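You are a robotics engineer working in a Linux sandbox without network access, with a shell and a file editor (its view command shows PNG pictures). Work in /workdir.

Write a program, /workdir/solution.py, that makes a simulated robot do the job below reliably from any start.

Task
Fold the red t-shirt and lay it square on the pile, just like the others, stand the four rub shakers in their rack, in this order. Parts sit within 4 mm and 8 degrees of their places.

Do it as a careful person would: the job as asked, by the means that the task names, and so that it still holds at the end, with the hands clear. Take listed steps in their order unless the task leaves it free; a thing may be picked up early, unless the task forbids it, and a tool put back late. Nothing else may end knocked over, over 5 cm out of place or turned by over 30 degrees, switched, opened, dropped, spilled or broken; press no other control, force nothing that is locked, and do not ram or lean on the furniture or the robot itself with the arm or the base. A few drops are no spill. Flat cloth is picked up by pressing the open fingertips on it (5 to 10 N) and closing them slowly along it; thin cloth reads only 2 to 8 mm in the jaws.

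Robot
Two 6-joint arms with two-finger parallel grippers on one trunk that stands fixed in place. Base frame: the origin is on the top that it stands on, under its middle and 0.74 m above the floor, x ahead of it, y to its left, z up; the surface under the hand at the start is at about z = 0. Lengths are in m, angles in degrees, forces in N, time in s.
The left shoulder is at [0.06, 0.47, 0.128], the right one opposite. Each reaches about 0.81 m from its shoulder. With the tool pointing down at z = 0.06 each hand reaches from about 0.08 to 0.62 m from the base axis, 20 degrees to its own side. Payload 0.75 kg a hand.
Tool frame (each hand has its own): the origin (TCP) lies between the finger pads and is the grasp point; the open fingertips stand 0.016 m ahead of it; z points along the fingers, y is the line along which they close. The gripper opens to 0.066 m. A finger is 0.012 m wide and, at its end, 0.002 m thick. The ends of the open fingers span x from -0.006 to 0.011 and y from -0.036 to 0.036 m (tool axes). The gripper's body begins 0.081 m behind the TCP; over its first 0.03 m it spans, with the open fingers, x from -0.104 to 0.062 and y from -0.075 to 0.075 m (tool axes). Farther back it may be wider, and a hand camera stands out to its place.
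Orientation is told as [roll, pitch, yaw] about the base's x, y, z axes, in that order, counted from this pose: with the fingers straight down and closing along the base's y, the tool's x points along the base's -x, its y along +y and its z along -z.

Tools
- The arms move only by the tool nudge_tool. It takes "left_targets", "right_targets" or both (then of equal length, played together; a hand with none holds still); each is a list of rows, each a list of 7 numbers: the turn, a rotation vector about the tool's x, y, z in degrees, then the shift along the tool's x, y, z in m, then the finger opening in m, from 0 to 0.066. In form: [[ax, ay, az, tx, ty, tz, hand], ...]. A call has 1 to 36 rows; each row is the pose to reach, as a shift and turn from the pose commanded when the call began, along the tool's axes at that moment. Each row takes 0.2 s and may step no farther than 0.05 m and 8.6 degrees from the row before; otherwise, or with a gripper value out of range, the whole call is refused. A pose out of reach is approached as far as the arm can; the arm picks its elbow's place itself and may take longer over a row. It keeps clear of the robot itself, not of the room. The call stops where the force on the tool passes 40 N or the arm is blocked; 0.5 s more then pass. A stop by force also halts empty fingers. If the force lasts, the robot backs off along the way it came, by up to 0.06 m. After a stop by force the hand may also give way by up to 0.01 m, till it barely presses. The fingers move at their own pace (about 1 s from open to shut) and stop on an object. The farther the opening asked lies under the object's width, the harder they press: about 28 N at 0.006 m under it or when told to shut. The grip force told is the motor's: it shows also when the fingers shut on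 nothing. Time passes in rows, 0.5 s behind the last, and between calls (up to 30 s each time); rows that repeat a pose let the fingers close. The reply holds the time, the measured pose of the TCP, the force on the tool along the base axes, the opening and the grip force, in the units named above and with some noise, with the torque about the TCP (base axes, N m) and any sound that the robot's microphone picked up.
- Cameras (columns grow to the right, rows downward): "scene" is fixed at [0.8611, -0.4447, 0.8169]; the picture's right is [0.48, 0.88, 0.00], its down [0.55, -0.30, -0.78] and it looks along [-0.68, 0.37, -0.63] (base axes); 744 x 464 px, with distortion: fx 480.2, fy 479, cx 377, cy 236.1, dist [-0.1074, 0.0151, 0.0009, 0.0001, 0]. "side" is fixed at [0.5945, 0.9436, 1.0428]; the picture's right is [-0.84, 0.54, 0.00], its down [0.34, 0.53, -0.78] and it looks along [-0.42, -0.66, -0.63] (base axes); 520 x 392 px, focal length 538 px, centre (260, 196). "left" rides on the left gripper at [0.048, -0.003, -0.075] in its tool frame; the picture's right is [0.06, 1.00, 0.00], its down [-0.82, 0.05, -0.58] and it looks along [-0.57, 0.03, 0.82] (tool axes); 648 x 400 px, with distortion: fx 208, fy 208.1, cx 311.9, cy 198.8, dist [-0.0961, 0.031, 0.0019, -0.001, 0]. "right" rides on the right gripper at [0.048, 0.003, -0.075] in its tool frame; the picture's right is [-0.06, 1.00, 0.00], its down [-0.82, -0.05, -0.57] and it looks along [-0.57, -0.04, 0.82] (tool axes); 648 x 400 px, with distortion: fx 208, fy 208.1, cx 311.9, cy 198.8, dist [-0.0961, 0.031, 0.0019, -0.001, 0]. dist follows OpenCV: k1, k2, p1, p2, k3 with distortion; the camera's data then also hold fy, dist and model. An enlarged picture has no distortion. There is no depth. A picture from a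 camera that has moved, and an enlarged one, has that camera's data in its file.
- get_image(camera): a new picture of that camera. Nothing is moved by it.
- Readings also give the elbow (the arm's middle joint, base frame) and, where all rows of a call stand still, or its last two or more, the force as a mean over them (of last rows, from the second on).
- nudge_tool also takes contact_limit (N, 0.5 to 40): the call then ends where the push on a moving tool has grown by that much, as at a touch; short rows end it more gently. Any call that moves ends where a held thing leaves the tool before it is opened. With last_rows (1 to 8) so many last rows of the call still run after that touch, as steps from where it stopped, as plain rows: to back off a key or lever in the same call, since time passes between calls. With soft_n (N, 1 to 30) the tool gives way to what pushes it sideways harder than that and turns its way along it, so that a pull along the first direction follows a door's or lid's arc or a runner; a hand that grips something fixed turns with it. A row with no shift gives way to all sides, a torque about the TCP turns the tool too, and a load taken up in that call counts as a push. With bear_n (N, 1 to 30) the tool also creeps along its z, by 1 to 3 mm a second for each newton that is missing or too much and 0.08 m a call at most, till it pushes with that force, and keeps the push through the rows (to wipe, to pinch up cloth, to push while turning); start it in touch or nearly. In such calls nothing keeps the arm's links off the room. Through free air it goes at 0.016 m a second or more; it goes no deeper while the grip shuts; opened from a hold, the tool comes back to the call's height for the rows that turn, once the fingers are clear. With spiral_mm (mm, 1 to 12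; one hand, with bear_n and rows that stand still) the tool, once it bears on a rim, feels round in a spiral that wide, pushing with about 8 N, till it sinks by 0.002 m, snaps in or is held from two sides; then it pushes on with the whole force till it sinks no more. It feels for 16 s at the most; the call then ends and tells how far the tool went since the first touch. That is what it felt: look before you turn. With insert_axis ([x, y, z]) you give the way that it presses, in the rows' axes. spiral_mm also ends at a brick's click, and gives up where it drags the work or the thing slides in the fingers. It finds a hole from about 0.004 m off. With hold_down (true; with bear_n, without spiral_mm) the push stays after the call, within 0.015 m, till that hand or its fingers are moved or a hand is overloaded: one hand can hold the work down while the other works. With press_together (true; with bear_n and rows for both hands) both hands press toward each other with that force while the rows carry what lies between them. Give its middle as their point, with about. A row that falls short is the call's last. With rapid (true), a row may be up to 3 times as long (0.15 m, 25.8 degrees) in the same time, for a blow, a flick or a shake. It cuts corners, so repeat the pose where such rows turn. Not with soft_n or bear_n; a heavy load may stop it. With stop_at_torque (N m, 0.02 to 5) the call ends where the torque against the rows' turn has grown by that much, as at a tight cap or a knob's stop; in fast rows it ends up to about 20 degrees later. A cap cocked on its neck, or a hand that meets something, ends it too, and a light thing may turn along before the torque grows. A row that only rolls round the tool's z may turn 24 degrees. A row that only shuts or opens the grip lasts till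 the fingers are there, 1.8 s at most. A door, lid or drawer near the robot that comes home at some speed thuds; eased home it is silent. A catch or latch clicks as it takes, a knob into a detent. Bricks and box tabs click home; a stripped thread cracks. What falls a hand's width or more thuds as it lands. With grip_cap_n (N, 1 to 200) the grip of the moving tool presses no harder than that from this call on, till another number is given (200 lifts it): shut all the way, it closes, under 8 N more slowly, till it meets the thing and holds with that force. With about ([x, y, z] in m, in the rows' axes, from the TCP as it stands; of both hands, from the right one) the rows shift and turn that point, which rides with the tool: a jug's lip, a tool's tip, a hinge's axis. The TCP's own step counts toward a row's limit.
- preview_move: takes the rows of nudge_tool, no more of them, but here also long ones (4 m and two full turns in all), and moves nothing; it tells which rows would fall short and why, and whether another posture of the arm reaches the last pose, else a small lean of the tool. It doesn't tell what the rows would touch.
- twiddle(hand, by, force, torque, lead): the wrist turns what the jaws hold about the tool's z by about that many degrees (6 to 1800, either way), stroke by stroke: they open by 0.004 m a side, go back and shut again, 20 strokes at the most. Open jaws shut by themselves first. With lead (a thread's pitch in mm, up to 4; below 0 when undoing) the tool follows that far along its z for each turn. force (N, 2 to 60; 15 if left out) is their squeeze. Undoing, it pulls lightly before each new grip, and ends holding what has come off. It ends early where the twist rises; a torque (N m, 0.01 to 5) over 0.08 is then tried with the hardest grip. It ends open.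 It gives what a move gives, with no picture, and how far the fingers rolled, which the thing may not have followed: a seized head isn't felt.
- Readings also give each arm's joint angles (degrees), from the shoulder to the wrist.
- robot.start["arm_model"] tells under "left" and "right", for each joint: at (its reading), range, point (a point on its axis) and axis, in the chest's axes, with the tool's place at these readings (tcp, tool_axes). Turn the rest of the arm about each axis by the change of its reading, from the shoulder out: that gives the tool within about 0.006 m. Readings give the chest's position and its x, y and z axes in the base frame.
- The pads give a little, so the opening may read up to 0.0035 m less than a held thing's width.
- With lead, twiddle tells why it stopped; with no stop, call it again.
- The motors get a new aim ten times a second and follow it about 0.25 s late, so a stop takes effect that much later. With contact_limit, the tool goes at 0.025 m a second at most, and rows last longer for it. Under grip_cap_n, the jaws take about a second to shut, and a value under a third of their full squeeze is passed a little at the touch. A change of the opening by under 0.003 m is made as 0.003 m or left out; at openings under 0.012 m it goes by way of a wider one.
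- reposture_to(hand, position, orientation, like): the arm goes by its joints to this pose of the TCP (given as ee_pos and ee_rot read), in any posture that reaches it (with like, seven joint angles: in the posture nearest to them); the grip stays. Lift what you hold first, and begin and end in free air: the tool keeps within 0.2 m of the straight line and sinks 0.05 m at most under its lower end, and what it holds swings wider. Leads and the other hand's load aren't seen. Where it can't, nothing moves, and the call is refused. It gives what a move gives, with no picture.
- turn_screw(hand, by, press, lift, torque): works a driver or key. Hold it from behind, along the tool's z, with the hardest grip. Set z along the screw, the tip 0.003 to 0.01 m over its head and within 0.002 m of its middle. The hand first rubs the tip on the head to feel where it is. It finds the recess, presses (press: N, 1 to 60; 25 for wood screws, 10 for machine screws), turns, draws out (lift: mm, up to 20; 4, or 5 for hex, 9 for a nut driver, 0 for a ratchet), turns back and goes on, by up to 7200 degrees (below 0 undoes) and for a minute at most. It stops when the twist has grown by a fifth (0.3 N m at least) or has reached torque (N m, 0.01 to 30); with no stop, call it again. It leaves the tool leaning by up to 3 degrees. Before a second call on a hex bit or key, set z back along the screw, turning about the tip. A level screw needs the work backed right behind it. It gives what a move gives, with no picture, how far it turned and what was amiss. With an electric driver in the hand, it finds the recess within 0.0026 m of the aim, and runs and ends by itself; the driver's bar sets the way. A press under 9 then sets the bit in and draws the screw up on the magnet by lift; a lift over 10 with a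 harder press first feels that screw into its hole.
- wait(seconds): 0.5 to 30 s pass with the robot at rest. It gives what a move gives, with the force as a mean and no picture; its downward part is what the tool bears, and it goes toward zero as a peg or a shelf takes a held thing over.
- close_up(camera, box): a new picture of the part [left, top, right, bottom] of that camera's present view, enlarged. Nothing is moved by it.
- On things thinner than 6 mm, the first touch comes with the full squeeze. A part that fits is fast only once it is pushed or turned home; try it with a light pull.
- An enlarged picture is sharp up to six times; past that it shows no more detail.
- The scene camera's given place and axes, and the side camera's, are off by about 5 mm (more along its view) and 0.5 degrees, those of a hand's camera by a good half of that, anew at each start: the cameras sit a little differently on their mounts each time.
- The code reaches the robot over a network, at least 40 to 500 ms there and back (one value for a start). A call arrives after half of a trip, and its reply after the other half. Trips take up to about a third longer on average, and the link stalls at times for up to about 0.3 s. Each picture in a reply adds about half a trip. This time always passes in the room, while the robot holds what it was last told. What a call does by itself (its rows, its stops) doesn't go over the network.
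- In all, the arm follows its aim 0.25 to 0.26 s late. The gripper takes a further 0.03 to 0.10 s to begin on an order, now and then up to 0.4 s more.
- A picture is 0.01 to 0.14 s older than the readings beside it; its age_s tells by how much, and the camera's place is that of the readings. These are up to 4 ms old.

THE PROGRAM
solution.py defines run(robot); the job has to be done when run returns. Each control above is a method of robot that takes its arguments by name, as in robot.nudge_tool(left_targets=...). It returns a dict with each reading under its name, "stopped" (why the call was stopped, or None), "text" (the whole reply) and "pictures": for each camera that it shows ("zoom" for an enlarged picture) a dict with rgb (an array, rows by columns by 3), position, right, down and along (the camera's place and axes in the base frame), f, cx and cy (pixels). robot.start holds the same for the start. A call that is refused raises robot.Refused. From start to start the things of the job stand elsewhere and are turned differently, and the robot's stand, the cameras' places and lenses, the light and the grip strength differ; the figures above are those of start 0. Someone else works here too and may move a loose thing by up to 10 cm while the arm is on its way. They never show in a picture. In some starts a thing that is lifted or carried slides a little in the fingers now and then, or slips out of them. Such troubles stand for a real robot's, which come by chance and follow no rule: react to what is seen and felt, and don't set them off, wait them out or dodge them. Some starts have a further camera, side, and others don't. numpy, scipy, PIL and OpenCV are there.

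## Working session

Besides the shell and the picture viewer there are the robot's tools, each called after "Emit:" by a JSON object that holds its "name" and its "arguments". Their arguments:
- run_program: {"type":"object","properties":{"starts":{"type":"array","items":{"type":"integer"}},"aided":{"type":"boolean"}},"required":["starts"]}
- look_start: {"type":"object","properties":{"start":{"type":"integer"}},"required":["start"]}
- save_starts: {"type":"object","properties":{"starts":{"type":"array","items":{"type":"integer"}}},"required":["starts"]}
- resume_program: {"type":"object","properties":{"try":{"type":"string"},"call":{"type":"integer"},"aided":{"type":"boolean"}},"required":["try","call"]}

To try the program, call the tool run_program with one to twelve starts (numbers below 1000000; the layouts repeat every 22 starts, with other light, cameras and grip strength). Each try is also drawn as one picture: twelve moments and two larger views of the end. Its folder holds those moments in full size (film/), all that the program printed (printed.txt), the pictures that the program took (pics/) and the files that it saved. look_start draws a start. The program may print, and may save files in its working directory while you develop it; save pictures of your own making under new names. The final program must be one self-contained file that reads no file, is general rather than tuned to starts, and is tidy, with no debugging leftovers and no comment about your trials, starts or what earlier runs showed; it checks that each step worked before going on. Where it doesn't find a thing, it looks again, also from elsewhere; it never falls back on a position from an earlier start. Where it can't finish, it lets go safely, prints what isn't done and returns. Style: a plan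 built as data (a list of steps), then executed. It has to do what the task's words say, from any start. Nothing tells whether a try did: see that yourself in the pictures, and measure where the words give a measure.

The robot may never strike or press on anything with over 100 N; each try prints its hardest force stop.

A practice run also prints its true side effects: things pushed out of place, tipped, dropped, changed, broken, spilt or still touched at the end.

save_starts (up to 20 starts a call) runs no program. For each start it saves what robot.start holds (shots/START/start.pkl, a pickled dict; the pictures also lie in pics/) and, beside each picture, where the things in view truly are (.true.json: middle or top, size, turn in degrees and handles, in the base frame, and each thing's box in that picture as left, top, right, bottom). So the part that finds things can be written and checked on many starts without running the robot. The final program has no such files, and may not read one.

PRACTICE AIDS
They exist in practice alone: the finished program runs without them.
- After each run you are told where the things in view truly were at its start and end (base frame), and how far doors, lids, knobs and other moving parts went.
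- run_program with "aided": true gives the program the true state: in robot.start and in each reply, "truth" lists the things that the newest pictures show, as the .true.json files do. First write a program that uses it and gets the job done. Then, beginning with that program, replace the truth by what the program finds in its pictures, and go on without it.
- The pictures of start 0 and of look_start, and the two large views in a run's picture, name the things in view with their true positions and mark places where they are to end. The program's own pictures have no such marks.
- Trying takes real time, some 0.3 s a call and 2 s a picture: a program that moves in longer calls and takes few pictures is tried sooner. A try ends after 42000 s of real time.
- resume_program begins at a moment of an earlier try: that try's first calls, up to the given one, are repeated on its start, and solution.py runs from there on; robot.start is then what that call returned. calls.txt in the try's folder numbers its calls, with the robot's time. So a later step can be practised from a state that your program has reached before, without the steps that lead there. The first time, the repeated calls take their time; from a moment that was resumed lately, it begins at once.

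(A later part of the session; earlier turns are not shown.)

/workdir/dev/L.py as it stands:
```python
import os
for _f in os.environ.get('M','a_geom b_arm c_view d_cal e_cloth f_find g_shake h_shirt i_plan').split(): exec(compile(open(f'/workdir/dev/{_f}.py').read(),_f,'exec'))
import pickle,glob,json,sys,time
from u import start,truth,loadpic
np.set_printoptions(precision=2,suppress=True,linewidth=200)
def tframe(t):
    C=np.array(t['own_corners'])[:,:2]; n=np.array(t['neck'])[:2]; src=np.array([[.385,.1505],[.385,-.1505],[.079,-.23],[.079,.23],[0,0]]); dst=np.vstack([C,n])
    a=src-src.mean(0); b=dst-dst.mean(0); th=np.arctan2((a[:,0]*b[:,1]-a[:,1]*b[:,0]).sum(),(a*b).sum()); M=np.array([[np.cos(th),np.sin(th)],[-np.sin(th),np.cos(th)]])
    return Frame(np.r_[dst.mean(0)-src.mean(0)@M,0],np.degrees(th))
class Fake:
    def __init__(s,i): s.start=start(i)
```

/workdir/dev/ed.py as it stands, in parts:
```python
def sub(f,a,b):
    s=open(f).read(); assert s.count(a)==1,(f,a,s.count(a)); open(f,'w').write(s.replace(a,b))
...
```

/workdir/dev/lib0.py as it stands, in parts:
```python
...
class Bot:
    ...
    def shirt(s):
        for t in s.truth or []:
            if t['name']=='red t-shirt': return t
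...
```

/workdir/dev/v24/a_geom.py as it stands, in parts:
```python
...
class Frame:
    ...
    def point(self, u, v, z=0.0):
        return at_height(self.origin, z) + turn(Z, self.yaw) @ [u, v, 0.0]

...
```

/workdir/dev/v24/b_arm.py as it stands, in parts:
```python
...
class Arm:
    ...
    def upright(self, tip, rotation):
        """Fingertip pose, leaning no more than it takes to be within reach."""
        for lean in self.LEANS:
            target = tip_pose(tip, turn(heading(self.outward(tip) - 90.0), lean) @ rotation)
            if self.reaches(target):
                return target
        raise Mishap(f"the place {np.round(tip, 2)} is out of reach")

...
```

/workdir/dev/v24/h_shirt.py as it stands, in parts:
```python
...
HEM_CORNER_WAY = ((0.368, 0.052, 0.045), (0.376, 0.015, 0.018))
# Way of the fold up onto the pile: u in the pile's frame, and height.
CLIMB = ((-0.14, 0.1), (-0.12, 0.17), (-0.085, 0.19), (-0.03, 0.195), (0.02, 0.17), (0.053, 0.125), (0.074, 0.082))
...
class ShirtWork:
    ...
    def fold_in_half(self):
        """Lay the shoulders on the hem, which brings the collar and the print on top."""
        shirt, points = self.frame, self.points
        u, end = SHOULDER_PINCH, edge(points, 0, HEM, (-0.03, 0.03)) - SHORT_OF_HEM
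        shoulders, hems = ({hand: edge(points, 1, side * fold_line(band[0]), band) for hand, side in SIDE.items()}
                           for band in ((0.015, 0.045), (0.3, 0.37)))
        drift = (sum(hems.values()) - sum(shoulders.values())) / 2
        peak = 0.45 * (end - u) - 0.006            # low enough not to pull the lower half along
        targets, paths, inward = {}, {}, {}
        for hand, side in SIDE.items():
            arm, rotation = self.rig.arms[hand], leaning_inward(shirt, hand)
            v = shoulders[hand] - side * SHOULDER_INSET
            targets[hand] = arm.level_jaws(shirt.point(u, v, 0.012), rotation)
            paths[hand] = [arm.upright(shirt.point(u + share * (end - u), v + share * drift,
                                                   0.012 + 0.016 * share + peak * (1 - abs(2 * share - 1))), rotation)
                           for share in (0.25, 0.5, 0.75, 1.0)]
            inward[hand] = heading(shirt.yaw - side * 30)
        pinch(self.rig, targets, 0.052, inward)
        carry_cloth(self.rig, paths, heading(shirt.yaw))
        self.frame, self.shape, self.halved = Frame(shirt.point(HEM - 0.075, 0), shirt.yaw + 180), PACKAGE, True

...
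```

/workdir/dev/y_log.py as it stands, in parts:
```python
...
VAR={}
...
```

View /tmp/a.png

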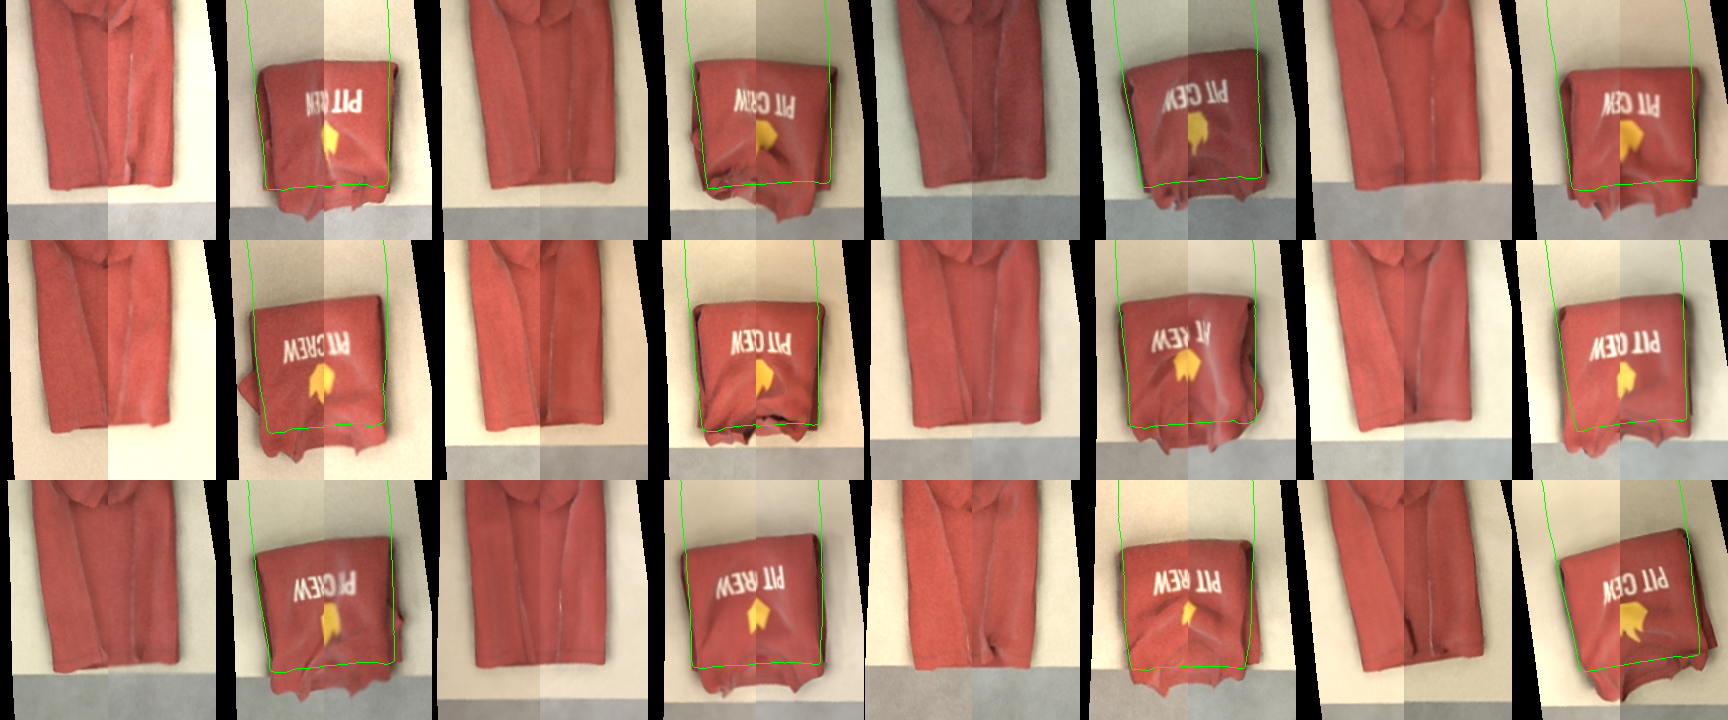

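```bash
cd /workdir/dev; python3 - <<'E'
from ed import *
f='h_shirt.py'
sub(f,'''        peak = 0.45 * (end - u) - 0.006            # low enough not to pull the lower half along
''','')
sub(f,'''            paths[hand] = [arm.upright(shirt.point(u + share * (end - u), v + share * drift,
                                                   0.012 + 0.016 * share + peak * (1 - abs(2 * share - 1))), rotation)
                           for share in (0.25, 0.5, 0.75, 1.0)]
''','''            paths[hand] = [arm.upright(shirt.point(u + share * (end - u), v + share * drift, height), rotation)
                           for share, height in SHOULDER_WAY]
''')
sub(f,'''# Way of the fold up onto''','''# Way of the shoulders to the hem: share of it, and height. It is too low for the sleeves to hang free and swing out.
SHOULDER_WAY = ((0.2, 0.08), (0.5, 0.1), (0.8, 0.08), (1.0, 0.028))
# Way of the fold up onto''')
E
cat > z2.py <<'E'
A=dict(SHOULDER_WAY=((0.18,0.06),(0.5,0.07),(0.82,0.06),(1.0,0.028)))
B=dict(SHOULDER_WAY=((0.2,0.08),(0.5,0.1),(0.8,0.08),(1.0,0.028)))
C=dict(SHOULDER_WAY=((0.22,0.09),(0.5,0.13),(0.78,0.09),(1.0,0.028)))
VAR.update({18:B,19:B,12:B,4:B, 34:A,26:A,14:A,20:A, 36:C,8:C,16:C,33:C})
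E
./mkf y_log.py z2.py; python3 -W ignore t6.py 0 9 18 | tail
```

```text
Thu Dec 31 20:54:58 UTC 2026
0 235 calls 456 s; sep 0.136 push [[124, -236, 17], [75, -63, 16], [53, 14, 16], [4, 1, 15]] 7 {}
9 247 calls 484 s; sep 0.136 push [[4, -385, -1], [2, -205, 1], [0, 5, 1]] 8 {}
18 246 calls 481 s; sep 0.136 push [[81, -218, 4], [49, -62, 16], [29, 6, 16], [0, -2, 13]] 8 {"fold the shirt's right side in": ((0.005), 'r', [0.27, -0.36, 0.05, 0.03]), 'fold the shirt in half': ((0.01), 'l', [0.0, 0.0, 0.05, 1.0])}
```

Emit:
{"name": "run_program", "arguments": {"starts": [34,26,14,20,18,19,12,4,36,8,16,33], "aided": true}}

```text
start 34: the program ran to its end; ended at 519 s after 380 calls; force stops 0; side effects: none; picture: runs/026_start34/film.png
truly, at the start (base frame, m): red t-shirt middle [0.25, -0.054, 0.002], its own corners (two of the hem, then the upper outer ends) [[0.456, 0.096, 0.002], [0.455, -0.205, 0.003], [0.147, -0.282, 0.003], [0.15, 0.177, 0.003]], the middle of its top edge [0.07, -0.054, 0.002], 100% lying open; rub shaker middle [0.202, -0.437, 0.046], turned 94.0 degrees; rub shaker middle [0.105, -0.219, 0.047], turned -83.0 degrees; rub shaker middle [0.186, 0.237, 0.046], turned 40.0 degrees; rub shaker middle [0.089, 0.309, 0.046], turned 3.0 degrees; folded red t-shirt middle [0.379, 0.289, 0.051], turned 98.0 degrees; folded red t-shirt middle [0.385, 0.286, 0.03], turned 99.0 degrees; folded red t-shirt middle [0.378, 0.291, 0.01], turned 96.0 degrees; display rack middle [0.36, -0.395, 0.014], turned 90.0 degrees
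truly, at the end (base frame, m): red t-shirt middle [0.393, 0.299, 0.072], its own corners (two of the hem, then the upper outer ends) [[0.305, 0.256, 0.071], [0.29, 0.3, 0.073], [0.363, 0.26, 0.07], [0.353, 0.305, 0.073]], the middle of its top edge [0.312, 0.289, 0.072], 30% lying open; rub shaker middle [0.396, -0.434, 0.058], turned 74.0 degrees; rub shaker middle [0.316, -0.432, 0.058], turned -156.0 degrees; rub shaker middle [0.317, -0.353, 0.058], turned -1.0 degrees; rub shaker middle [0.396, -0.354, 0.058], turned 16.0 degrees; display rack middle [0.357, -0.393, 0.014], turned 90.0 degrees; folded red t-shirt middle [0.384, 0.297, 0.051], turned 104.0 degrees; folded red t-shirt middle [0.39, 0.295, 0.03], turned 105.0 degrees; folded red t-shirt middle [0.383, 0.295, 0.01], turned 103.0 degrees

start 26: the program ran to its end; ended at 515 s after 392 calls; force stops 0; side effects: none; picture: runs/026_start26/film.png
truly, at the start (base frame, m): red t-shirt middle [0.279, 0.039, 0.002], its own corners (two of the hem, then the upper outer ends) [[0.479, 0.196, 0.002], [0.489, -0.105, 0.002], [0.185, -0.194, 0.003], [0.171, 0.266, 0.003]], the middle of its top edge [0.099, 0.033, 0.002], 100% lying open; rub shaker middle [0.111, -0.325, 0.046], turned 63.0 degrees; rub shaker middle [0.219, -0.252, 0.046], turned -172.0 degrees; rub shaker middle [0.244, 0.577, 0.046], turned -36.0 degrees; rub shaker middle [0.191, 0.43, 0.046], turned -39.0 degrees; folded red t-shirt middle [0.368, 0.386, 0.051], turned 68.0 degrees; folded red t-shirt middle [0.377, 0.384, 0.03], turned 69.0 degrees; folded red t-shirt middle [0.373, 0.392, 0.01], turned 67.0 degrees; display rack middle [0.36, -0.295, 0.014], turned 90.0 degrees
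truly, at the end (base frame, m): red t-shirt middle [0.363, 0.391, 0.074], its own corners (two of the hem, then the upper outer ends) [[0.262, 0.377, 0.071], [0.274, 0.419, 0.073], [0.34, 0.38, 0.066], [0.328, 0.405, 0.068]], the middle of its top edge [0.286, 0.414, 0.072], 28% lying open; rub shaker middle [0.396, -0.334, 0.058], turned 8.0 degrees; rub shaker middle [0.317, -0.332, 0.058], turned 164.0 degrees; rub shaker middle [0.317, -0.252, 0.058], turned -164.0 degrees; rub shaker middle [0.398, -0.253, 0.058], turned -88.0 degrees; folded red t-shirt middle [0.357, 0.393, 0.051], turned 80.0 degrees; folded red t-shirt middle [0.364, 0.392, 0.03], turned 82.0 degrees; folded red t-shirt middle [0.362, 0.391, 0.01], turned 80.0 degrees; display rack middle [0.358, -0.294, 0.014], turned 90.0 degrees

start 14: the program ran to its end; ended at 526 s after 389 calls; force stops 0; side effects: none; picture: runs/026_start14/film.png
truly, at the start (base frame, m): red t-shirt middle [0.305, -0.05, 0.002], its own corners (two of the hem, then the upper outer ends) [[0.505, 0.108, 0.002], [0.515, -0.194, 0.003], [0.212, -0.284, 0.003], [0.196, 0.176, 0.003]], the middle of its top edge [0.125, -0.056, 0.002], 100% lying open; rub shaker middle [0.232, -0.478, 0.046], turned 170.0 degrees; rub shaker middle [0.157, -0.369, 0.046], turned -166.0 degrees; rub shaker middle [0.212, 0.449, 0.046], turned 123.0 degrees; rub shaker middle [0.121, 0.278, 0.046], turned -7.0 degrees; display rack middle [0.36, -0.395, 0.014], turned 90.0 degrees; folded red t-shirt middle [0.404, 0.277, 0.051], turned 92.0 degrees; folded red t-shirt middle [0.409, 0.275, 0.03], turned 93.0 degrees; folded red t-shirt middle [0.403, 0.282, 0.01], turned 90.0 degrees
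truly, at the end (base frame, m): red t-shirt middle [0.433, 0.284, 0.072], its own corners (two of the hem, then the upper outer ends) [[0.338, 0.256, 0.07], [0.327, 0.294, 0.077], [0.416, 0.256, 0.07], [0.431, 0.295, 0.069]], the middle of its top edge [0.357, 0.273, 0.073], 30% lying open; rub shaker middle [0.397, -0.435, 0.058], turned 149.0 degrees; rub shaker middle [0.317, -0.435, 0.058], turned 158.0 degrees; rub shaker middle [0.32, -0.354, 0.058], turned 90.0 degrees; rub shaker middle [0.398, -0.356, 0.058], turned -30.0 degrees; display rack middle [0.358, -0.395, 0.014], turned 89.0 degrees; folded red t-shirt middle [0.418, 0.285, 0.051], turned 94.0 degrees; folded red t-shirt middle [0.424, 0.283, 0.03], turned 96.0 degrees; folded red t-shirt middle [0.417, 0.286, 0.01], turned 94.0 degrees
push the pile back to its place: a move was cut short: out of reach

start 20: the program ran to its end; ended at 764 s after 526 calls; force stops 0; side effects: none; picture: runs/026_start20/film.png
truly, at the start (base frame, m): red t-shirt middle [0.255, -0.05, 0.002], its own corners (two of the hem, then the upper outer ends) [[0.455, 0.108, 0.002], [0.465, -0.194, 0.003], [0.162, -0.284, 0.003], [0.146, 0.176, 0.003]], the middle of its top edge [0.075, -0.056, 0.002], 100% lying open; rub shaker middle [0.038, -0.332, 0.046], turned 63.0 degrees; rub shaker middle [0.073, -0.253, 0.046], turned -136.0 degrees; rub shaker middle [0.033, 0.16, 0.046], turned -104.0 degrees; rub shaker middle [0.069, 0.27, 0.046], turned -106.0 degrees; display rack middle [0.31, -0.395, 0.014], turned 90.0 degrees; folded red t-shirt middle [0.312, 0.296, 0.051], turned 92.0 degrees; folded red t-shirt middle [0.318, 0.295, 0.03], turned 93.0 degrees; folded red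 t-shirt middle [0.311, 0.302, 0.01], turned 91.0 degrees
truly, at the end (base frame, m): red t-shirt middle [0.333, 0.279, 0.072], its own corners (two of the hem, then the upper outer ends) [[0.259, 0.25, 0.07], [0.236, 0.313, 0.072], [0.304, 0.266, 0.066], [0.302, 0.296, 0.071]], the middle of its top edge [0.242, 0.259, 0.069], 30% lying open; rub shaker middle [0.266, -0.435, 0.058], turned -31.0 degrees; rub shaker middle [0.348, -0.435, 0.058], turned 143.0 degrees; rub shaker middle [0.266, -0.355, 0.058], turned -137.0 degrees; rub shaker middle [0.347, -0.355, 0.058], turned -114.0 degrees; display rack middle [0.308, -0.395, 0.014], turned 90.0 degrees; folded red t-shirt middle [0.325, 0.277, 0.051], turned 97.0 degrees; folded red t-shirt middle [0.331, 0.274, 0.03], turned 98.0 degrees; folded red t-shirt middle [0.324, 0.277, 0.01], turned 96.0 degrees
stand the shakers in the rack: the hand has no hold of its shaker
stand the shakers in the rack: the hand has no hold of its shaker

start 18: the program ran to its end; ended at 718 s after 436 calls; force stops 0; side effects: none; picture: runs/026_start18/film.png
truly, at the start (base frame, m): red t-shirt middle [0.276, -0.057, 0.002], its own corners (two of the hem, then the upper outer ends) [[0.476, 0.1, 0.002], [0.486, -0.201, 0.003], [0.183, -0.291, 0.003], [0.168, 0.17, 0.003]], the middle of its top edge [0.096, -0.063, 0.002], 100% lying open; rub shaker middle [0.137, -0.35, 0.046], turned 130.0 degrees; rub shaker middle [0.25, -0.544, 0.046], turned -95.0 degrees; rub shaker middle [0.113, 0.246, 0.046], turned -54.0 degrees; rub shaker middle [-0.007, 0.289, 0.046], turned 51.0 degrees; folded red t-shirt middle [0.339, 0.263, 0.051], turned 86.0 degrees; folded red t-shirt middle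 [0.345, 0.263, 0.03], turned 87.0 degrees; folded red t-shirt middle [0.339, 0.269, 0.01], turned 84.0 degrees; display rack middle [0.31, -0.395, 0.014], turned 90.0 degrees
truly, at the end (base frame, m): red t-shirt middle [0.36, 0.248, 0.072], its own corners (two of the hem, then the upper outer ends) [[0.287, 0.207, 0.071], [0.293, 0.267, 0.07], [0.345, 0.262, 0.068], [0.296, 0.264, 0.075]], the middle of its top edge [0.259, 0.264, 0.063], 30% lying open; rub shaker middle [0.345, -0.437, 0.058], turned 78.0 degrees; rub shaker middle [0.265, -0.436, 0.058], turned -64.0 degrees; rub shaker middle [0.267, -0.356, 0.058], turned -76.0 degrees; rub shaker middle [0.347, -0.357, 0.058], turned 60.0 degrees; display rack middle [0.307, -0.396, 0.014], turned 89.0 degrees; folded red t-shirt middle [0.355, 0.245, 0.051], turned 92.0 degrees; folded red t-shirt middle [0.36, 0.243, 0.03], turned 93.0 degrees; folded red t-shirt middle [0.354, 0.244, 0.01], turned 91.0 degrees
a shaker has slid in the fingers; taking it anew
a shaker has slid in the fingers; taking it anew

start 19: the program ran to its end; ended at 610 s after 446 calls; force stops 0; side effects: none; picture: runs/026_start19/film.png
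truly, at the start (base frame, m): red t-shirt middle [0.27, 0.044, 0.002], its own corners (two of the hem, then the upper outer ends) [[0.465, 0.207, 0.002], [0.485, -0.093, 0.002], [0.185, -0.193, 0.003], [0.154, 0.267, 0.003]], the middle of its top edge [0.091, 0.032, 0.002], 100% lying open; rub shaker middle [0.209, -0.367, 0.046], turned 169.0 degrees; rub shaker middle [0.208, -0.271, 0.046], turned 74.0 degrees; rub shaker middle [0.086, 0.314, 0.046], turned -86.0 degrees; rub shaker middle [0.226, 0.466, 0.046], turned 28.0 degrees; display rack middle [0.36, -0.295, 0.014], turned 90.0 degrees; folded red t-shirt middle [0.412, 0.427, 0.051], turned 91.0 degrees; folded red t-shirt middle [0.418, 0.427, 0.03], turned 92.0 degrees; folded red t-shirt middle [0.411, 0.433, 0.01], turned 89.0 degrees
truly, at the end (base frame, m): red t-shirt middle [0.428, 0.442, 0.072], its own corners (two of the hem, then the upper outer ends) [[0.353, 0.415, 0.071], [0.344, 0.467, 0.071], [0.391, 0.428, 0.067], [0.388, 0.462, 0.074]], the middle of its top edge [0.332, 0.435, 0.067], 30% lying open; rub shaker middle [0.396, -0.334, 0.058], turned 177.0 degrees; rub shaker middle [0.317, -0.336, 0.058], turned 48.0 degrees; rub shaker middle [0.316, -0.256, 0.058], turned -100.0 degrees; rub shaker middle [0.396, -0.254, 0.058], turned -43.0 degrees; folded red t-shirt middle [0.417, 0.436, 0.051], turned 94.0 degrees; folded red t-shirt middle [0.422, 0.434, 0.03], turned 95.0 degrees; folded red t-shirt middle [0.415, 0.434, 0.01], turned 94.0 degrees; display rack middle [0.357, -0.295, 0.014], turned 90.0 degrees
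lay the shirt on the pile: the fingers get no hold of the cloth

start 12: the program ran to its end; ended at 631 s after 417 calls; force stops 0; side effects: none; picture: runs/026_start12/film.png
truly, at the start (base frame, m): red t-shirt middle [0.25, -0.054, 0.002], its own corners (two of the hem, then the upper outer ends) [[0.456, 0.096, 0.002], [0.454, -0.205, 0.003], [0.147, -0.282, 0.003], [0.15, 0.176, 0.003]], the middle of its top edge [0.07, -0.054, 0.002], 100% lying open; rub shaker middle [0.202, -0.437, 0.046], turned 94.0 degrees; rub shaker middle [0.105, -0.219, 0.047], turned -83.0 degrees; rub shaker middle [0.186, 0.236, 0.046], turned 40.0 degrees; rub shaker middle [0.089, 0.309, 0.046], turned 3.0 degrees; display rack middle [0.36, -0.395, 0.014], turned 90.0 degrees; folded red t-shirt middle [0.38, 0.289, 0.051], turned 97.0 degrees; folded red t-shirt middle [0.385, 0.286, 0.03], turned 99.0 degrees; folded red t-shirt middle [0.378, 0.291, 0.01], turned 96.0 degrees
truly, at the end (base frame, m): red t-shirt middle [0.394, 0.298, 0.073], its own corners (two of the hem, then the upper outer ends) [[0.315, 0.245, 0.071], [0.29, 0.289, 0.072], [0.356, 0.287, 0.066], [0.374, 0.317, 0.079]], the middle of its top edge [0.317, 0.267, 0.068], 30% lying open; rub shaker middle [0.397, -0.436, 0.058], turned 76.0 degrees; rub shaker middle [0.318, -0.437, 0.058], turned -153.0 degrees; rub shaker middle [0.316, -0.356, 0.058], turned -3.0 degrees; rub shaker middle [0.395, -0.357, 0.058], turned -9.0 degrees; display rack middle [0.357, -0.397, 0.014], turned 91.0 degrees; folded red t-shirt middle [0.391, 0.305, 0.051], turned 104.0 degrees; folded red t-shirt middle [0.397, 0.303, 0.03], turned 105.0 degrees; folded red t-shirt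 middle [0.39, 0.303, 0.01], turned 103.0 degrees
push the pile back to its place: a move was cut short: out of reach

start 4: the program ran to its end; ended at 598 s after 424 calls; force stops 0; side effects: none; picture: runs/026_start4/film.png
truly, at the start (base frame, m): red t-shirt middle [0.279, 0.039, 0.002], its own corners (two of the hem, then the upper outer ends) [[0.479, 0.196, 0.002], [0.489, -0.105, 0.002], [0.185, -0.194, 0.003], [0.171, 0.266, 0.003]], the middle of its top edge [0.099, 0.033, 0.002], 100% lying open; rub shaker middle [0.111, -0.325, 0.046], turned 63.0 degrees; rub shaker middle [0.219, -0.252, 0.046], turned -172.0 degrees; rub shaker middle [0.244, 0.577, 0.046], turned -36.0 degrees; rub shaker middle [0.191, 0.43, 0.046], turned -39.0 degrees; folded red t-shirt middle [0.368, 0.386, 0.051], turned 68.0 degrees; display rack middle [0.36, -0.295, 0.014], turned 90.0 degrees; folded red t-shirt middle [0.377, 0.384, 0.03], turned 69.0 degrees; folded red t-shirt middle [0.373, 0.392, 0.01], turned 67.0 degrees
truly, at the end (base frame, m): red t-shirt middle [0.384, 0.368, 0.064], its own corners (two of the hem, then the upper outer ends) [[0.346, 0.396, 0.069], [0.423, 0.469, 0.079], [0.315, 0.356, 0.061], [0.311, 0.388, 0.063]], the middle of its top edge [0.276, 0.372, 0.013], 32% lying open; rub shaker middle [0.396, -0.335, 0.058], turned 38.0 degrees; rub shaker middle [0.316, -0.334, 0.058], turned 163.0 degrees; rub shaker middle [0.317, -0.256, 0.058], turned -164.0 degrees; rub shaker middle [0.396, -0.254, 0.058], turned -47.0 degrees; folded red t-shirt middle [0.416, 0.382, 0.051], turned 73.0 degrees; folded red t-shirt middle [0.424, 0.381, 0.03], turned 74.0 degrees; folded red t-shirt middle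 [0.418, 0.386, 0.01], turned 72.0 degrees; display rack middle [0.357, -0.295, 0.014], turned 90.0 degrees
Not neat: an edge of the shirt lies 0.030 m from the pile's

start 36: the program ran to its end; ended at 762 s after 475 calls; force stops 0; side effects: none; picture: runs/026_start36/film.png
truly, at the start (base frame, m): red t-shirt middle [0.305, -0.05, 0.002], its own corners (two of the hem, then the upper outer ends) [[0.505, 0.108, 0.002], [0.515, -0.194, 0.003], [0.212, -0.284, 0.003], [0.196, 0.176, 0.003]], the middle of its top edge [0.125, -0.056, 0.002], 100% lying open; rub shaker middle [0.232, -0.478, 0.046], turned 170.0 degrees; rub shaker middle [0.157, -0.369, 0.046], turned -166.0 degrees; rub shaker middle [0.212, 0.449, 0.046], turned 123.0 degrees; rub shaker middle [0.121, 0.278, 0.046], turned -7.0 degrees; display rack middle [0.36, -0.395, 0.014], turned 90.0 degrees; folded red t-shirt middle [0.404, 0.277, 0.051], turned 92.0 degrees; folded red t-shirt middle [0.409, 0.275, 0.03], turned 93.0 degrees; folded red t-shirt middle [0.403, 0.282, 0.01], turned 90.0 degrees
truly, at the end (base frame, m): red t-shirt middle [0.436, 0.281, 0.072], its own corners (two of the hem, then the upper outer ends) [[0.362, 0.271, 0.07], [0.357, 0.312, 0.07], [0.402, 0.252, 0.07], [0.387, 0.294, 0.072]], the middle of its top edge [0.339, 0.277, 0.063], 29% lying open; rub shaker middle [0.315, -0.434, 0.058], turned -178.0 degrees; rub shaker middle [0.395, -0.435, 0.058], turned 160.0 degrees; rub shaker middle [0.315, -0.356, 0.058], turned 98.0 degrees; rub shaker middle [0.394, -0.355, 0.058], turned -40.0 degrees; display rack middle [0.356, -0.395, 0.014], turned 90.0 degrees; folded red t-shirt middle [0.426, 0.286, 0.051],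 turned 91.0 degrees; folded red t-shirt middle [0.431, 0.281, 0.03], turned 93.0 degrees; folded red t-shirt middle [0.425, 0.282, 0.01], turned 90.0 degrees
stand the shakers in the rack: a shaker is not where it was
stand the shakers in the rack: the hand has no hold of its shaker
a shaker has slid in the fingers; taking it anew

start 8: the program ran to its end; ended at 636 s after 405 calls; force stops 0; side effects: none; picture: runs/026_start8/film.png
truly, at the start (base frame, m): red t-shirt middle [0.305, -0.1, 0.002], its own corners (two of the hem, then the upper outer ends) [[0.505, 0.057, 0.002], [0.515, -0.244, 0.003], [0.212, -0.334, 0.003], [0.196, 0.126, 0.003]], the middle of its top edge [0.125, -0.107, 0.002], 100% lying open; rub shaker middle [0.234, -0.536, 0.046], turned -170.0 degrees; rub shaker middle [0.194, -0.377, 0.046], turned 82.0 degrees; rub shaker middle [0.047, 0.167, 0.046], turned -93.0 degrees; rub shaker middle [0.196, 0.349, 0.046], turned 159.0 degrees; folded red t-shirt middle [0.391, 0.302, 0.051], turned 97.0 degrees; display rack middle [0.36, -0.445, 0.014], turned 90.0 degrees; folded red t-shirt middle [0.397, 0.3, 0.03], turned 98.0 degrees; folded red t-shirt middle [0.39, 0.305, 0.01], turned 96.0 degrees
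truly, at the end (base frame, m): red t-shirt middle [0.42, 0.304, 0.073], its own corners (two of the hem, then the upper outer ends) [[0.337, 0.265, 0.076], [0.319, 0.321, 0.072], [0.398, 0.348, 0.07], [0.397, 0.322, 0.084]], the middle of its top edge [0.333, 0.288, 0.069], 28% lying open; rub shaker middle [0.394, -0.485, 0.058], turned -153.0 degrees; rub shaker middle [0.315, -0.484, 0.058], turned 44.0 degrees; rub shaker middle [0.315, -0.405, 0.058], turned -95.0 degrees; rub shaker middle [0.396, -0.403, 0.058], turned 107.0 degrees; display rack middle [0.356, -0.444, 0.014], turned 89.0 degrees; folded red t-shirt middle [0.404, 0.305, 0.051], turned 99.0 degrees; folded red t-shirt middle [0.41, 0.302, 0.03], turned 100.0 degrees; folded red t-shirt middle [0.403, 0.301, 0.01], turned 99.0 degrees

start 16: the program ran to its end; ended at 751 s after 438 calls; force stops 0; side effects: none; picture: runs/026_start16/film.png
truly, at the start (base frame, m): red t-shirt middle [0.305, -0.05, 0.002], its own corners (two of the hem, then the upper outer ends) [[0.505, 0.108, 0.002], [0.515, -0.194, 0.003], [0.212, -0.284, 0.003], [0.196, 0.176, 0.003]], the middle of its top edge [0.125, -0.056, 0.002], 100% lying open; rub shaker middle [0.397, -0.524, 0.046], turned 91.0 degrees; rub shaker middle [0.113, -0.26, 0.046], turned -47.0 degrees; rub shaker middle [0.061, 0.276, 0.046], turned 166.0 degrees; rub shaker middle [0.179, 0.357, 0.046], turned -170.0 degrees; display rack middle [0.36, -0.395, 0.014], turned 90.0 degrees; folded red t-shirt middle [0.373, 0.321, 0.051], turned 89.0 degrees; folded red t-shirt middle [0.378, 0.321, 0.03], turned 91.0 degrees; folded red t-shirt middle [0.372, 0.327, 0.01], turned 88.0 degrees
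truly, at the end (base frame, m): red t-shirt middle [0.393, 0.309, 0.073], its own corners (two of the hem, then the upper outer ends) [[0.32, 0.263, 0.071], [0.324, 0.321, 0.077], [0.389, 0.352, 0.07], [0.349, 0.296, 0.066]], the middle of its top edge [0.296, 0.317, 0.063], 30% lying open; rub shaker middle [0.317, -0.434, 0.058], turned 128.0 degrees; rub shaker middle [0.398, -0.434, 0.058], turned -113.0 degrees; rub shaker middle [0.317, -0.355, 0.058], turned 155.0 degrees; rub shaker middle [0.398, -0.355, 0.058], turned 105.0 degrees; display rack middle [0.359, -0.395, 0.014], turned 90.0 degrees; folded red t-shirt middle [0.388, 0.291, 0.051], turned 102.0 degrees; folded red t-shirt middle [0.394, 0.288, 0.03], turned 103.0 degrees; folded red t-shirt middle [0.387, 0.289, 0.01], turned 100.0 degrees
a shaker has slid in the fingers; taking it anew

start 33: the program ran to its end; ended at 557 s after 394 calls; force stops 0; side effects: crew pile was pushed out of place; picture: runs/026_start33/film.png
truly, at the start (base frame, m): red t-shirt middle [0.322, 0.047, 0.002], its own corners (two of the hem, then the upper outer ends) [[0.516, 0.212, 0.002], [0.538, -0.089, 0.002], [0.238, -0.19, 0.003], [0.205, 0.269, 0.003]], the middle of its top edge [0.143, 0.033, 0.002], 100% lying open; rub shaker middle [0.223, -0.428, 0.046], turned 159.0 degrees; rub shaker middle [0.187, -0.272, 0.046], turned -45.0 degrees; rub shaker middle [0.103, 0.311, 0.046], turned 71.0 degrees; rub shaker middle [0.185, 0.342, 0.046], turned -56.0 degrees; display rack middle [0.36, -0.295, 0.014], turned 90.0 degrees; folded red t-shirt middle [0.385, 0.394, 0.051], turned 101.0 degrees; folded red t-shirt middle [0.392, 0.392, 0.03], turned 103.0 degrees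; folded red t-shirt middle [0.384, 0.396, 0.01], turned 100.0 degrees
truly, at the end (base frame, m): red t-shirt middle [0.399, 0.402, 0.073], its own corners (two of the hem, then the upper outer ends) [[0.311, 0.367, 0.071], [0.315, 0.431, 0.073], [0.379, 0.461, 0.077], [0.369, 0.419, 0.078]], the middle of its top edge [0.306, 0.386, 0.072], 28% lying open; rub shaker middle [0.394, -0.339, 0.058], turned 167.0 degrees; rub shaker middle [0.314, -0.337, 0.058], turned -72.0 degrees; rub shaker middle [0.395, -0.259, 0.058], turned 85.0 degrees; rub shaker middle [0.316, -0.259, 0.058], turned -108.0 degrees; folded red t-shirt middle [0.39, 0.398, 0.051], turned 95.0 degrees; folded red t-shirt middle [0.396, 0.395, 0.021], turned 96.0 degrees; folded red t-shirt middle [0.396, 0.337, 0.01], turned 92.0 degrees; display rack middle [0.356, -0.298, 0.014], turned 89.0 degrees
```

```bash
cd /workdir/dev; for n in 4 33 19 14; do echo "--- $n"; sed -n '/in half/,/back to its place [TF]/p' ../runs/026_start$n/log.txt | cut -c1-200; done
```

```text
--- 4
== fold the shirt in half True 223
T half corners [[98, 110], [-120, 55], [-91, -92], [88, -72]] hem [[-36, 33], [-19, 74]] neck [-111, -24] top 0.032 slabs [423, 54, 185.6] [[14, -333], [17, -341]]
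 halved [423, 53, 185.6] [-112, 96] [78, 115, -95, -90]
 halved [168, 45, 1.5] [-109, 112] [78, 111, -90, -97]
== turn the shirt round True 252
T turned corners [[79, -97], [119, 81], [-104, 64], [-100, -86]] hem [[-27, 24], [-3, 66]] neck [-107, -17] top 0.029 slabs [168, 45, 1.5] [[218, 333], [214, 341]]
 pile [371, 390, -20.5]
 pile [413, 42, -1.8]
== slide the pile to the shirt True 274
T fetched corners [[-156, -92], [-127, 88], [-348, 58], [-335, -92]] hem [[-269, 23], [-247, 65]] neck [-346, -23] top 0.029 slabs [408, 37, -2.0] [[5, 0], [-1, 6]]
 halved [167, 45, 1.8] [-109, 113] [79, 111, -89, -103]
 pinch [('l', 0.0022, [-2, 2, 4]), ('r', 0.0043, [-2, 1, 3])] 297
== lay the shirt on the pile True 314
T laid corners [[-88, -126], [78, -105], [77, 89], [-146, 23]] hem [[-65, -8], [-12, 84]] neck [-120, -63] top 0.093 slabs [408, 37, -2.0] [[5, 0], [-1, 6]]
 pile [400, 34, -6.4]
 push right 21 [415, 224, -4.5]
 pile [430, 216, -11.3]
 push left 19 [447, 386, -4.5]
 pile [457, 391, -9.8]
 push left 4 [454, 372, -11.8]
 pile [454, 359, -12.5]
 push left 3 [456, 368, -11.5]
 pile [459, 370, -12.8]
 pile [391, 381, -19.7]
== push the pile back to its place True 393
--- 33
== fold the shirt in half True 222
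T half corners [[90, 79], [-65, 79], [-79, -80], [88, -105]] hem [[-67, -24], [-56, 25]] neck [-83, -7] top 0.042 slabs [486, 76, 196.1] [[2, -330], [9, -336]]
 halved [487, 74, 195.5] [-87, 94] [86, 91, -82, -115]
 halved [185, 47, -12.1] [-92, 95] [90, 98, -98, -95]
 halved [185, 40, -0.6] [-92, 95] [89, 94, -98, -96]
== turn the shirt round True 267
T turned corners [[83, -90], [80, 93], [-83, 87], [-88, -80]] hem [[-77, -21], [-72, 35]] neck [-95, -2] top 0.038 slabs [185, 40, -0.6] [[203, 354], [195, 358]]
 pile [394, 389, 10.4]
 pile [414, 47, 2.6]
== slide the pile to the shirt True 290
T fetched corners [[-150, -92], [-138, 91], [-301, 98], [-320, -68]] hem [[-303, -10], [-294, 46]] neck [-320, 10] top 0.038 slabs [410, 51, 4.0] [[5, -2], [-2, 5]]
 halved [185, 41, -0.8] [-93, 95] [88, 93, -100, -95]
 pinch [('l', 0.0068, [1, 2, 0]), ('r', 0.0072, [1, -1, 0])] 311
== lay the shirt on the pile True 332
T laid corners [[-85, -83], [84, -91], [87, 88], [-79, 94]] hem [[-83, -25], [-73, 38]] neck [-86, -6] top 0.095 slabs [410, 51, 4.0] [[5, -2], [-2, 5]]
 pile [415, 47, 3.8]
 push right 19 [405, 216, 3.4]
 pile [417, 209, 0.8]
 push left 20 [395, 388, 8.8]
 pile [400, 389, 6.2]
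== push the pile back to its place True 372
--- 19
== fold the shirt in half True 217
T half corners [[90, 92], [-92, 87], [-90, -75], [80, -93]] hem [[-71, -17], [-70, 32]] neck [-98, 0] top 0.048 slabs [421, 65, 185.8] [[-33, -361], [-27, -367]]
 halved [421, 66, 186.0] [-96, 96] [90, 111, -106, -112]
 halved [179, 49, -9.3] [-97, 96] [104, 91, -107, -109]
 halved [179, 40, -0.3] [-98, 96] [103, 100, -106, -109]
== turn the shirt round True 262
T turned corners [[-82, -88], [92, -96], [97, 89], [-83, 83]] hem [[-63, -23], [-63, 26]] neck [-91, -6] top 0.04 slabs [179, 40, -0.3] [[237, 388]]
 pile [412, 427, 0.9]
 pile [414, 49, 1.5]
== slide the pile to the shirt True 285
T fetched corners [[-323, -83], [-150, -98], [-137, 87], [-317, 88]] hem [[-301, -20], [-299, 30]] neck [-328, -1] top 0.04 slabs [416, 47, 2.0] [[6, -1], [0, 7]]
 halved [179, 39, -0.1] [-98, 97] [104, 100, -105, -109]
  stop stopped in row 2 (right hand): the held thing left the tool; the commanded pose is now the measured one [] [[257, 118, 36], [257, -57, 33]]
  no cloth right 0.0
  no cloth right 0.0
  no cloth right 0.0
  no cloth right 0.0
PRINT 331 lay the shirt on the pile: the fingers get no hold of the cloth
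 pile [415, 48, 1.7]
 halved [183, 48, -2.5] [-95, 96] [104, 88, -108, -93]
 pinch [('l', 0.0069, [2, -1, 2]), ('r', 0.0069, [3, 0, 2])] 363
== lay the shirt on the pile True 380
T laid corners [[-73, -93], [93, -88], [94, 90], [-72, 105]] hem [[-66, -19], [-71, 33]] neck [-85, 2] top 0.094 slabs [417, 47, 2.0] [[5, -1], [-1, 7]]
 pile [416, 51, 0.4]
 push right 18 [414, 211, 0.6]
 pile [428, 211, -3.5]
 push left 24 [412, 430, 6.2]
 pile [419, 440, 2.2]
== push the pile back to its place True 421
--- 14
== fold the shirt in half True 214
T half corners [[87, 93], [-93, 78], [-94, -69], [86, -92]] hem [[-81, -8], [-82, 23]] neck [-74, 5] top 0.042 slabs [471, -36, 186.4] [[27, -316], [32, -323]]
 halved [471, -35, 187.0] [-89, 94] [88, 92, -92, -110]
 halved [182, 40, 6.8] [-95, 96] [97, 90, -97, -96]
== turn the shirt round True 240
T turned corners [[-91, -77], [93, -96], [92, 87], [-92, 75]] hem [[-77, -15], [-79, 15]] neck [-71, -4] top 0.039 slabs [182, 40, 6.8] [[253, 206], [248, 214]]
 pile [403, 279, 2.6]
 pile [415, 43, 0.0]
== slide the pile to the shirt True 261
T fetched corners [[-314, -88], [-129, -85], [-152, 97], [-333, 63]] hem [[-308, -25], [-313, 5]] neck [-303, -13] top 0.039 slabs [415, 41, 0.0] [[5, 0], [-1, 6]]
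 halved [182, 40, 7.0] [-95, 96] [98, 90, -100, -96]
 pinch [('l', 0.0065, [1, -2, 6]), ('r', 0.007, [-3, 3, 2])] 279
== lay the shirt on the pile True 296
T laid corners [[-92, -86], [96, -90], [87, 91], [-103, 67]] hem [[-83, -24], [-90, 14]] neck [-62, -9] top 0.094 slabs [415, 41, 0.0] [[5, 0], [-1, 6]]
 pile [407, 40, 0.4]
 push right 20 [404, 220, 1.2]
 pile [417, 212, 1.3]
  stop None ['left hand out of reach, approached as far as the arm can'] [[422, 77, 158]]
PRINT 323 push the pile back to its place: a move was cut short: out of reach
 pile [417, 212, 0.9]
 pile [417, 213, 1.2]
 push left 9 [410, 282, 8.2]
 pile [414, 284, 5.9]
== push the pile back to its place True 346
```

```bash
cd /workdir/dev; python3 -W ignore mm.py 026 m2,m3,m4,m5 0.5 3 34,26,14,20,18,19,12,4,36,8,16,33 || cat mm.py
```

```text
(no output)
```

View /tmp/a.png

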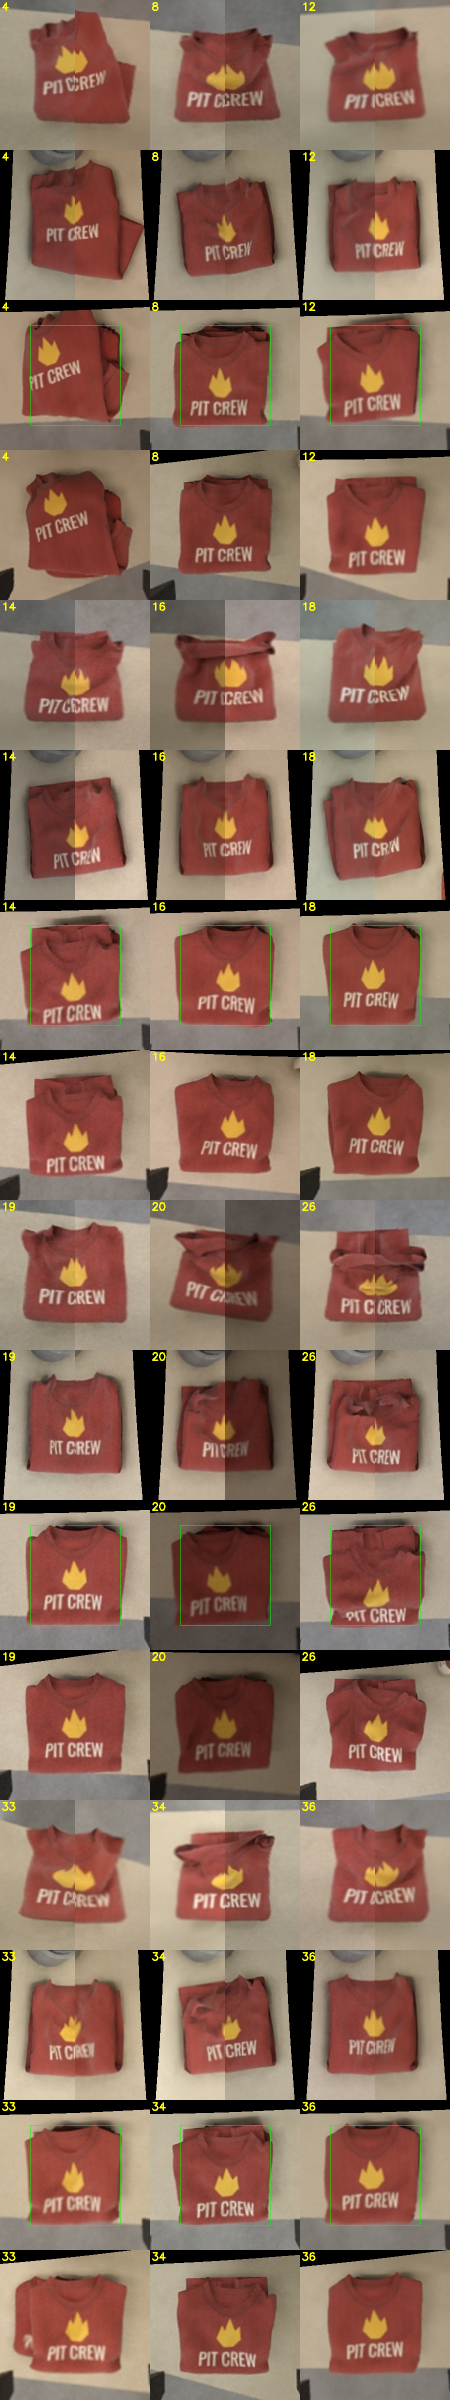

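```bash
cd /workdir/dev; sed -n '/side right F/,/in half T/p' ../runs/026_start4/log.txt | cut -c1-160; ls ../runs/026_start4/film ../runs/026_start33/film | tr '\n' ' '; grep -H "T half" ../runs/026_*/log.txt | sed 's/.*start//; s/corners.*hem/hem/; s/top.*//'; grep -H "T half" ../runs/017_*/log.txt | sed 's/.*start//; s/corners.*hem/hem/; s/top.*//'; python3 -W ignore stages.py 026 4,12 .0014
```

```text
 side right False [90, 239] [104, 55, 0.2]
 pinch [('r', 0.0032, [-2, 2, 11])] 132
 side right False [346, 162] [106, 47, 1.2]
 pinch [('r', 0.0024, [-5, 3, 5])] 160
 side right True [247, 96] [114, 38, 4.6]
== fold the shirt's right side in True 170
  stop stopped in row 2 (right hand): the held thing left the tool; the commanded pose is now the measured one [] [[128, 115, 34], [140, -49, 37]]
  no cloth right 0.0
  no cloth right 0.0
 pinch [('l', 0.0041, [-2, -3, 8]), ('r', 0.0019, [6, 4, 6])] 212
 halved [423, 54, 185.6] [-113, 96] [79, 115, -95, -90]
== fold the shirt in half True 223
../runs/026_start33/film: 00_0s.png 01_32s.png 02_81s.png 03_112s.png 04_152s.png 05_218s.png 06_257s.png 07_333s.png 08_356s.png 09_393s.png 10_489s.png 11_557s.png  ../runs/026_start4/film: 00_0s.png 01_45s.png 02_83s.png 03_130s.png 04_188s.png 05_234s.png 06_303s.png 07_339s.png 08_369s.png 09_394s.png 10_491s.png 11_598s.png 12/log.txt:T half hem [[-80, -39], [-84, 9]] neck [-87, 1] 
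14/log.txt:T half hem [[-81, -8], [-82, 23]] neck [-74, 5] 
16/log.txt:T half hem [[-61, -17], [-64, 19]] neck [-39, 8] 
18/log.txt:T half hem [[-72, -33], [-74, 23]] neck [-102, 15] 
19/log.txt:T half hem [[-71, -17], [-70, 32]] neck [-98, 0] 
20/log.txt:T half hem [[-78, -18], [-71, 24]] neck [-46, 1] 
26/log.txt:T half hem [[-81, -21], [-81, 14]] neck [-15, 14] 
33/log.txt:T half hem [[-67, -24], [-56, 25]] neck [-83, -7] 
34/log.txt:T half hem [[-84, -14], [-86, 28]] neck [-51, 16] 
36/log.txt:T half hem [[-57, 3], [-66, 36]] neck [-95, 16] 
4/log.txt:T half hem [[-36, 33], [-19, 74]] neck [-111, -24] 
8/log.txt:T half hem [[-70, -22], [-74, 39]] neck [-85, 8] 
0/log.txt:T half hem [[-75, -42], [-73, 23]] neck [-66, -2] 
13/log.txt:T half hem [[-70, -32], [-63, 40]] neck [-103, 15] 
15/log.txt:T half hem [[-77, -33], [-71, 42]] neck [-106, -8] 
16/log.txt:T half hem [[-77, -36], [-77, 35]] neck [-57, 1] 
17/log.txt:T half hem [[-65, -34], [-67, 29]] neck [-103, 3] 
19/log.txt:T half hem [[-70, -32], [-73, 35]] neck [-98, 1] 
20/log.txt:T half hem [[-56, -35], [-60, 25]] neck [-92, 1] 
3/log.txt:T half hem [[-78, -38], [-78, 34]] neck [-48, 7] 
4/log.txt:T half hem [[-61, -28], [-53, 29]] neck [-96, 11] 
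5/log.txt:T half hem [[-66, -34], [-63, 33]] neck [-95, -1] 
8/log.txt:T half hem [[-69, -17], [-72, 37]] neck [-91, 10] 
9/log.txt:T half hem [[-64, -37], [-67, 26]] neck [-103, 8] 
4 ['070', '087', '104', '107', '124', '140', '143', '180', '184', '197', '214']
12 ['104', '122', '140', '143', '159', '176', '179', '195', '200', '213', '224', '241']
```

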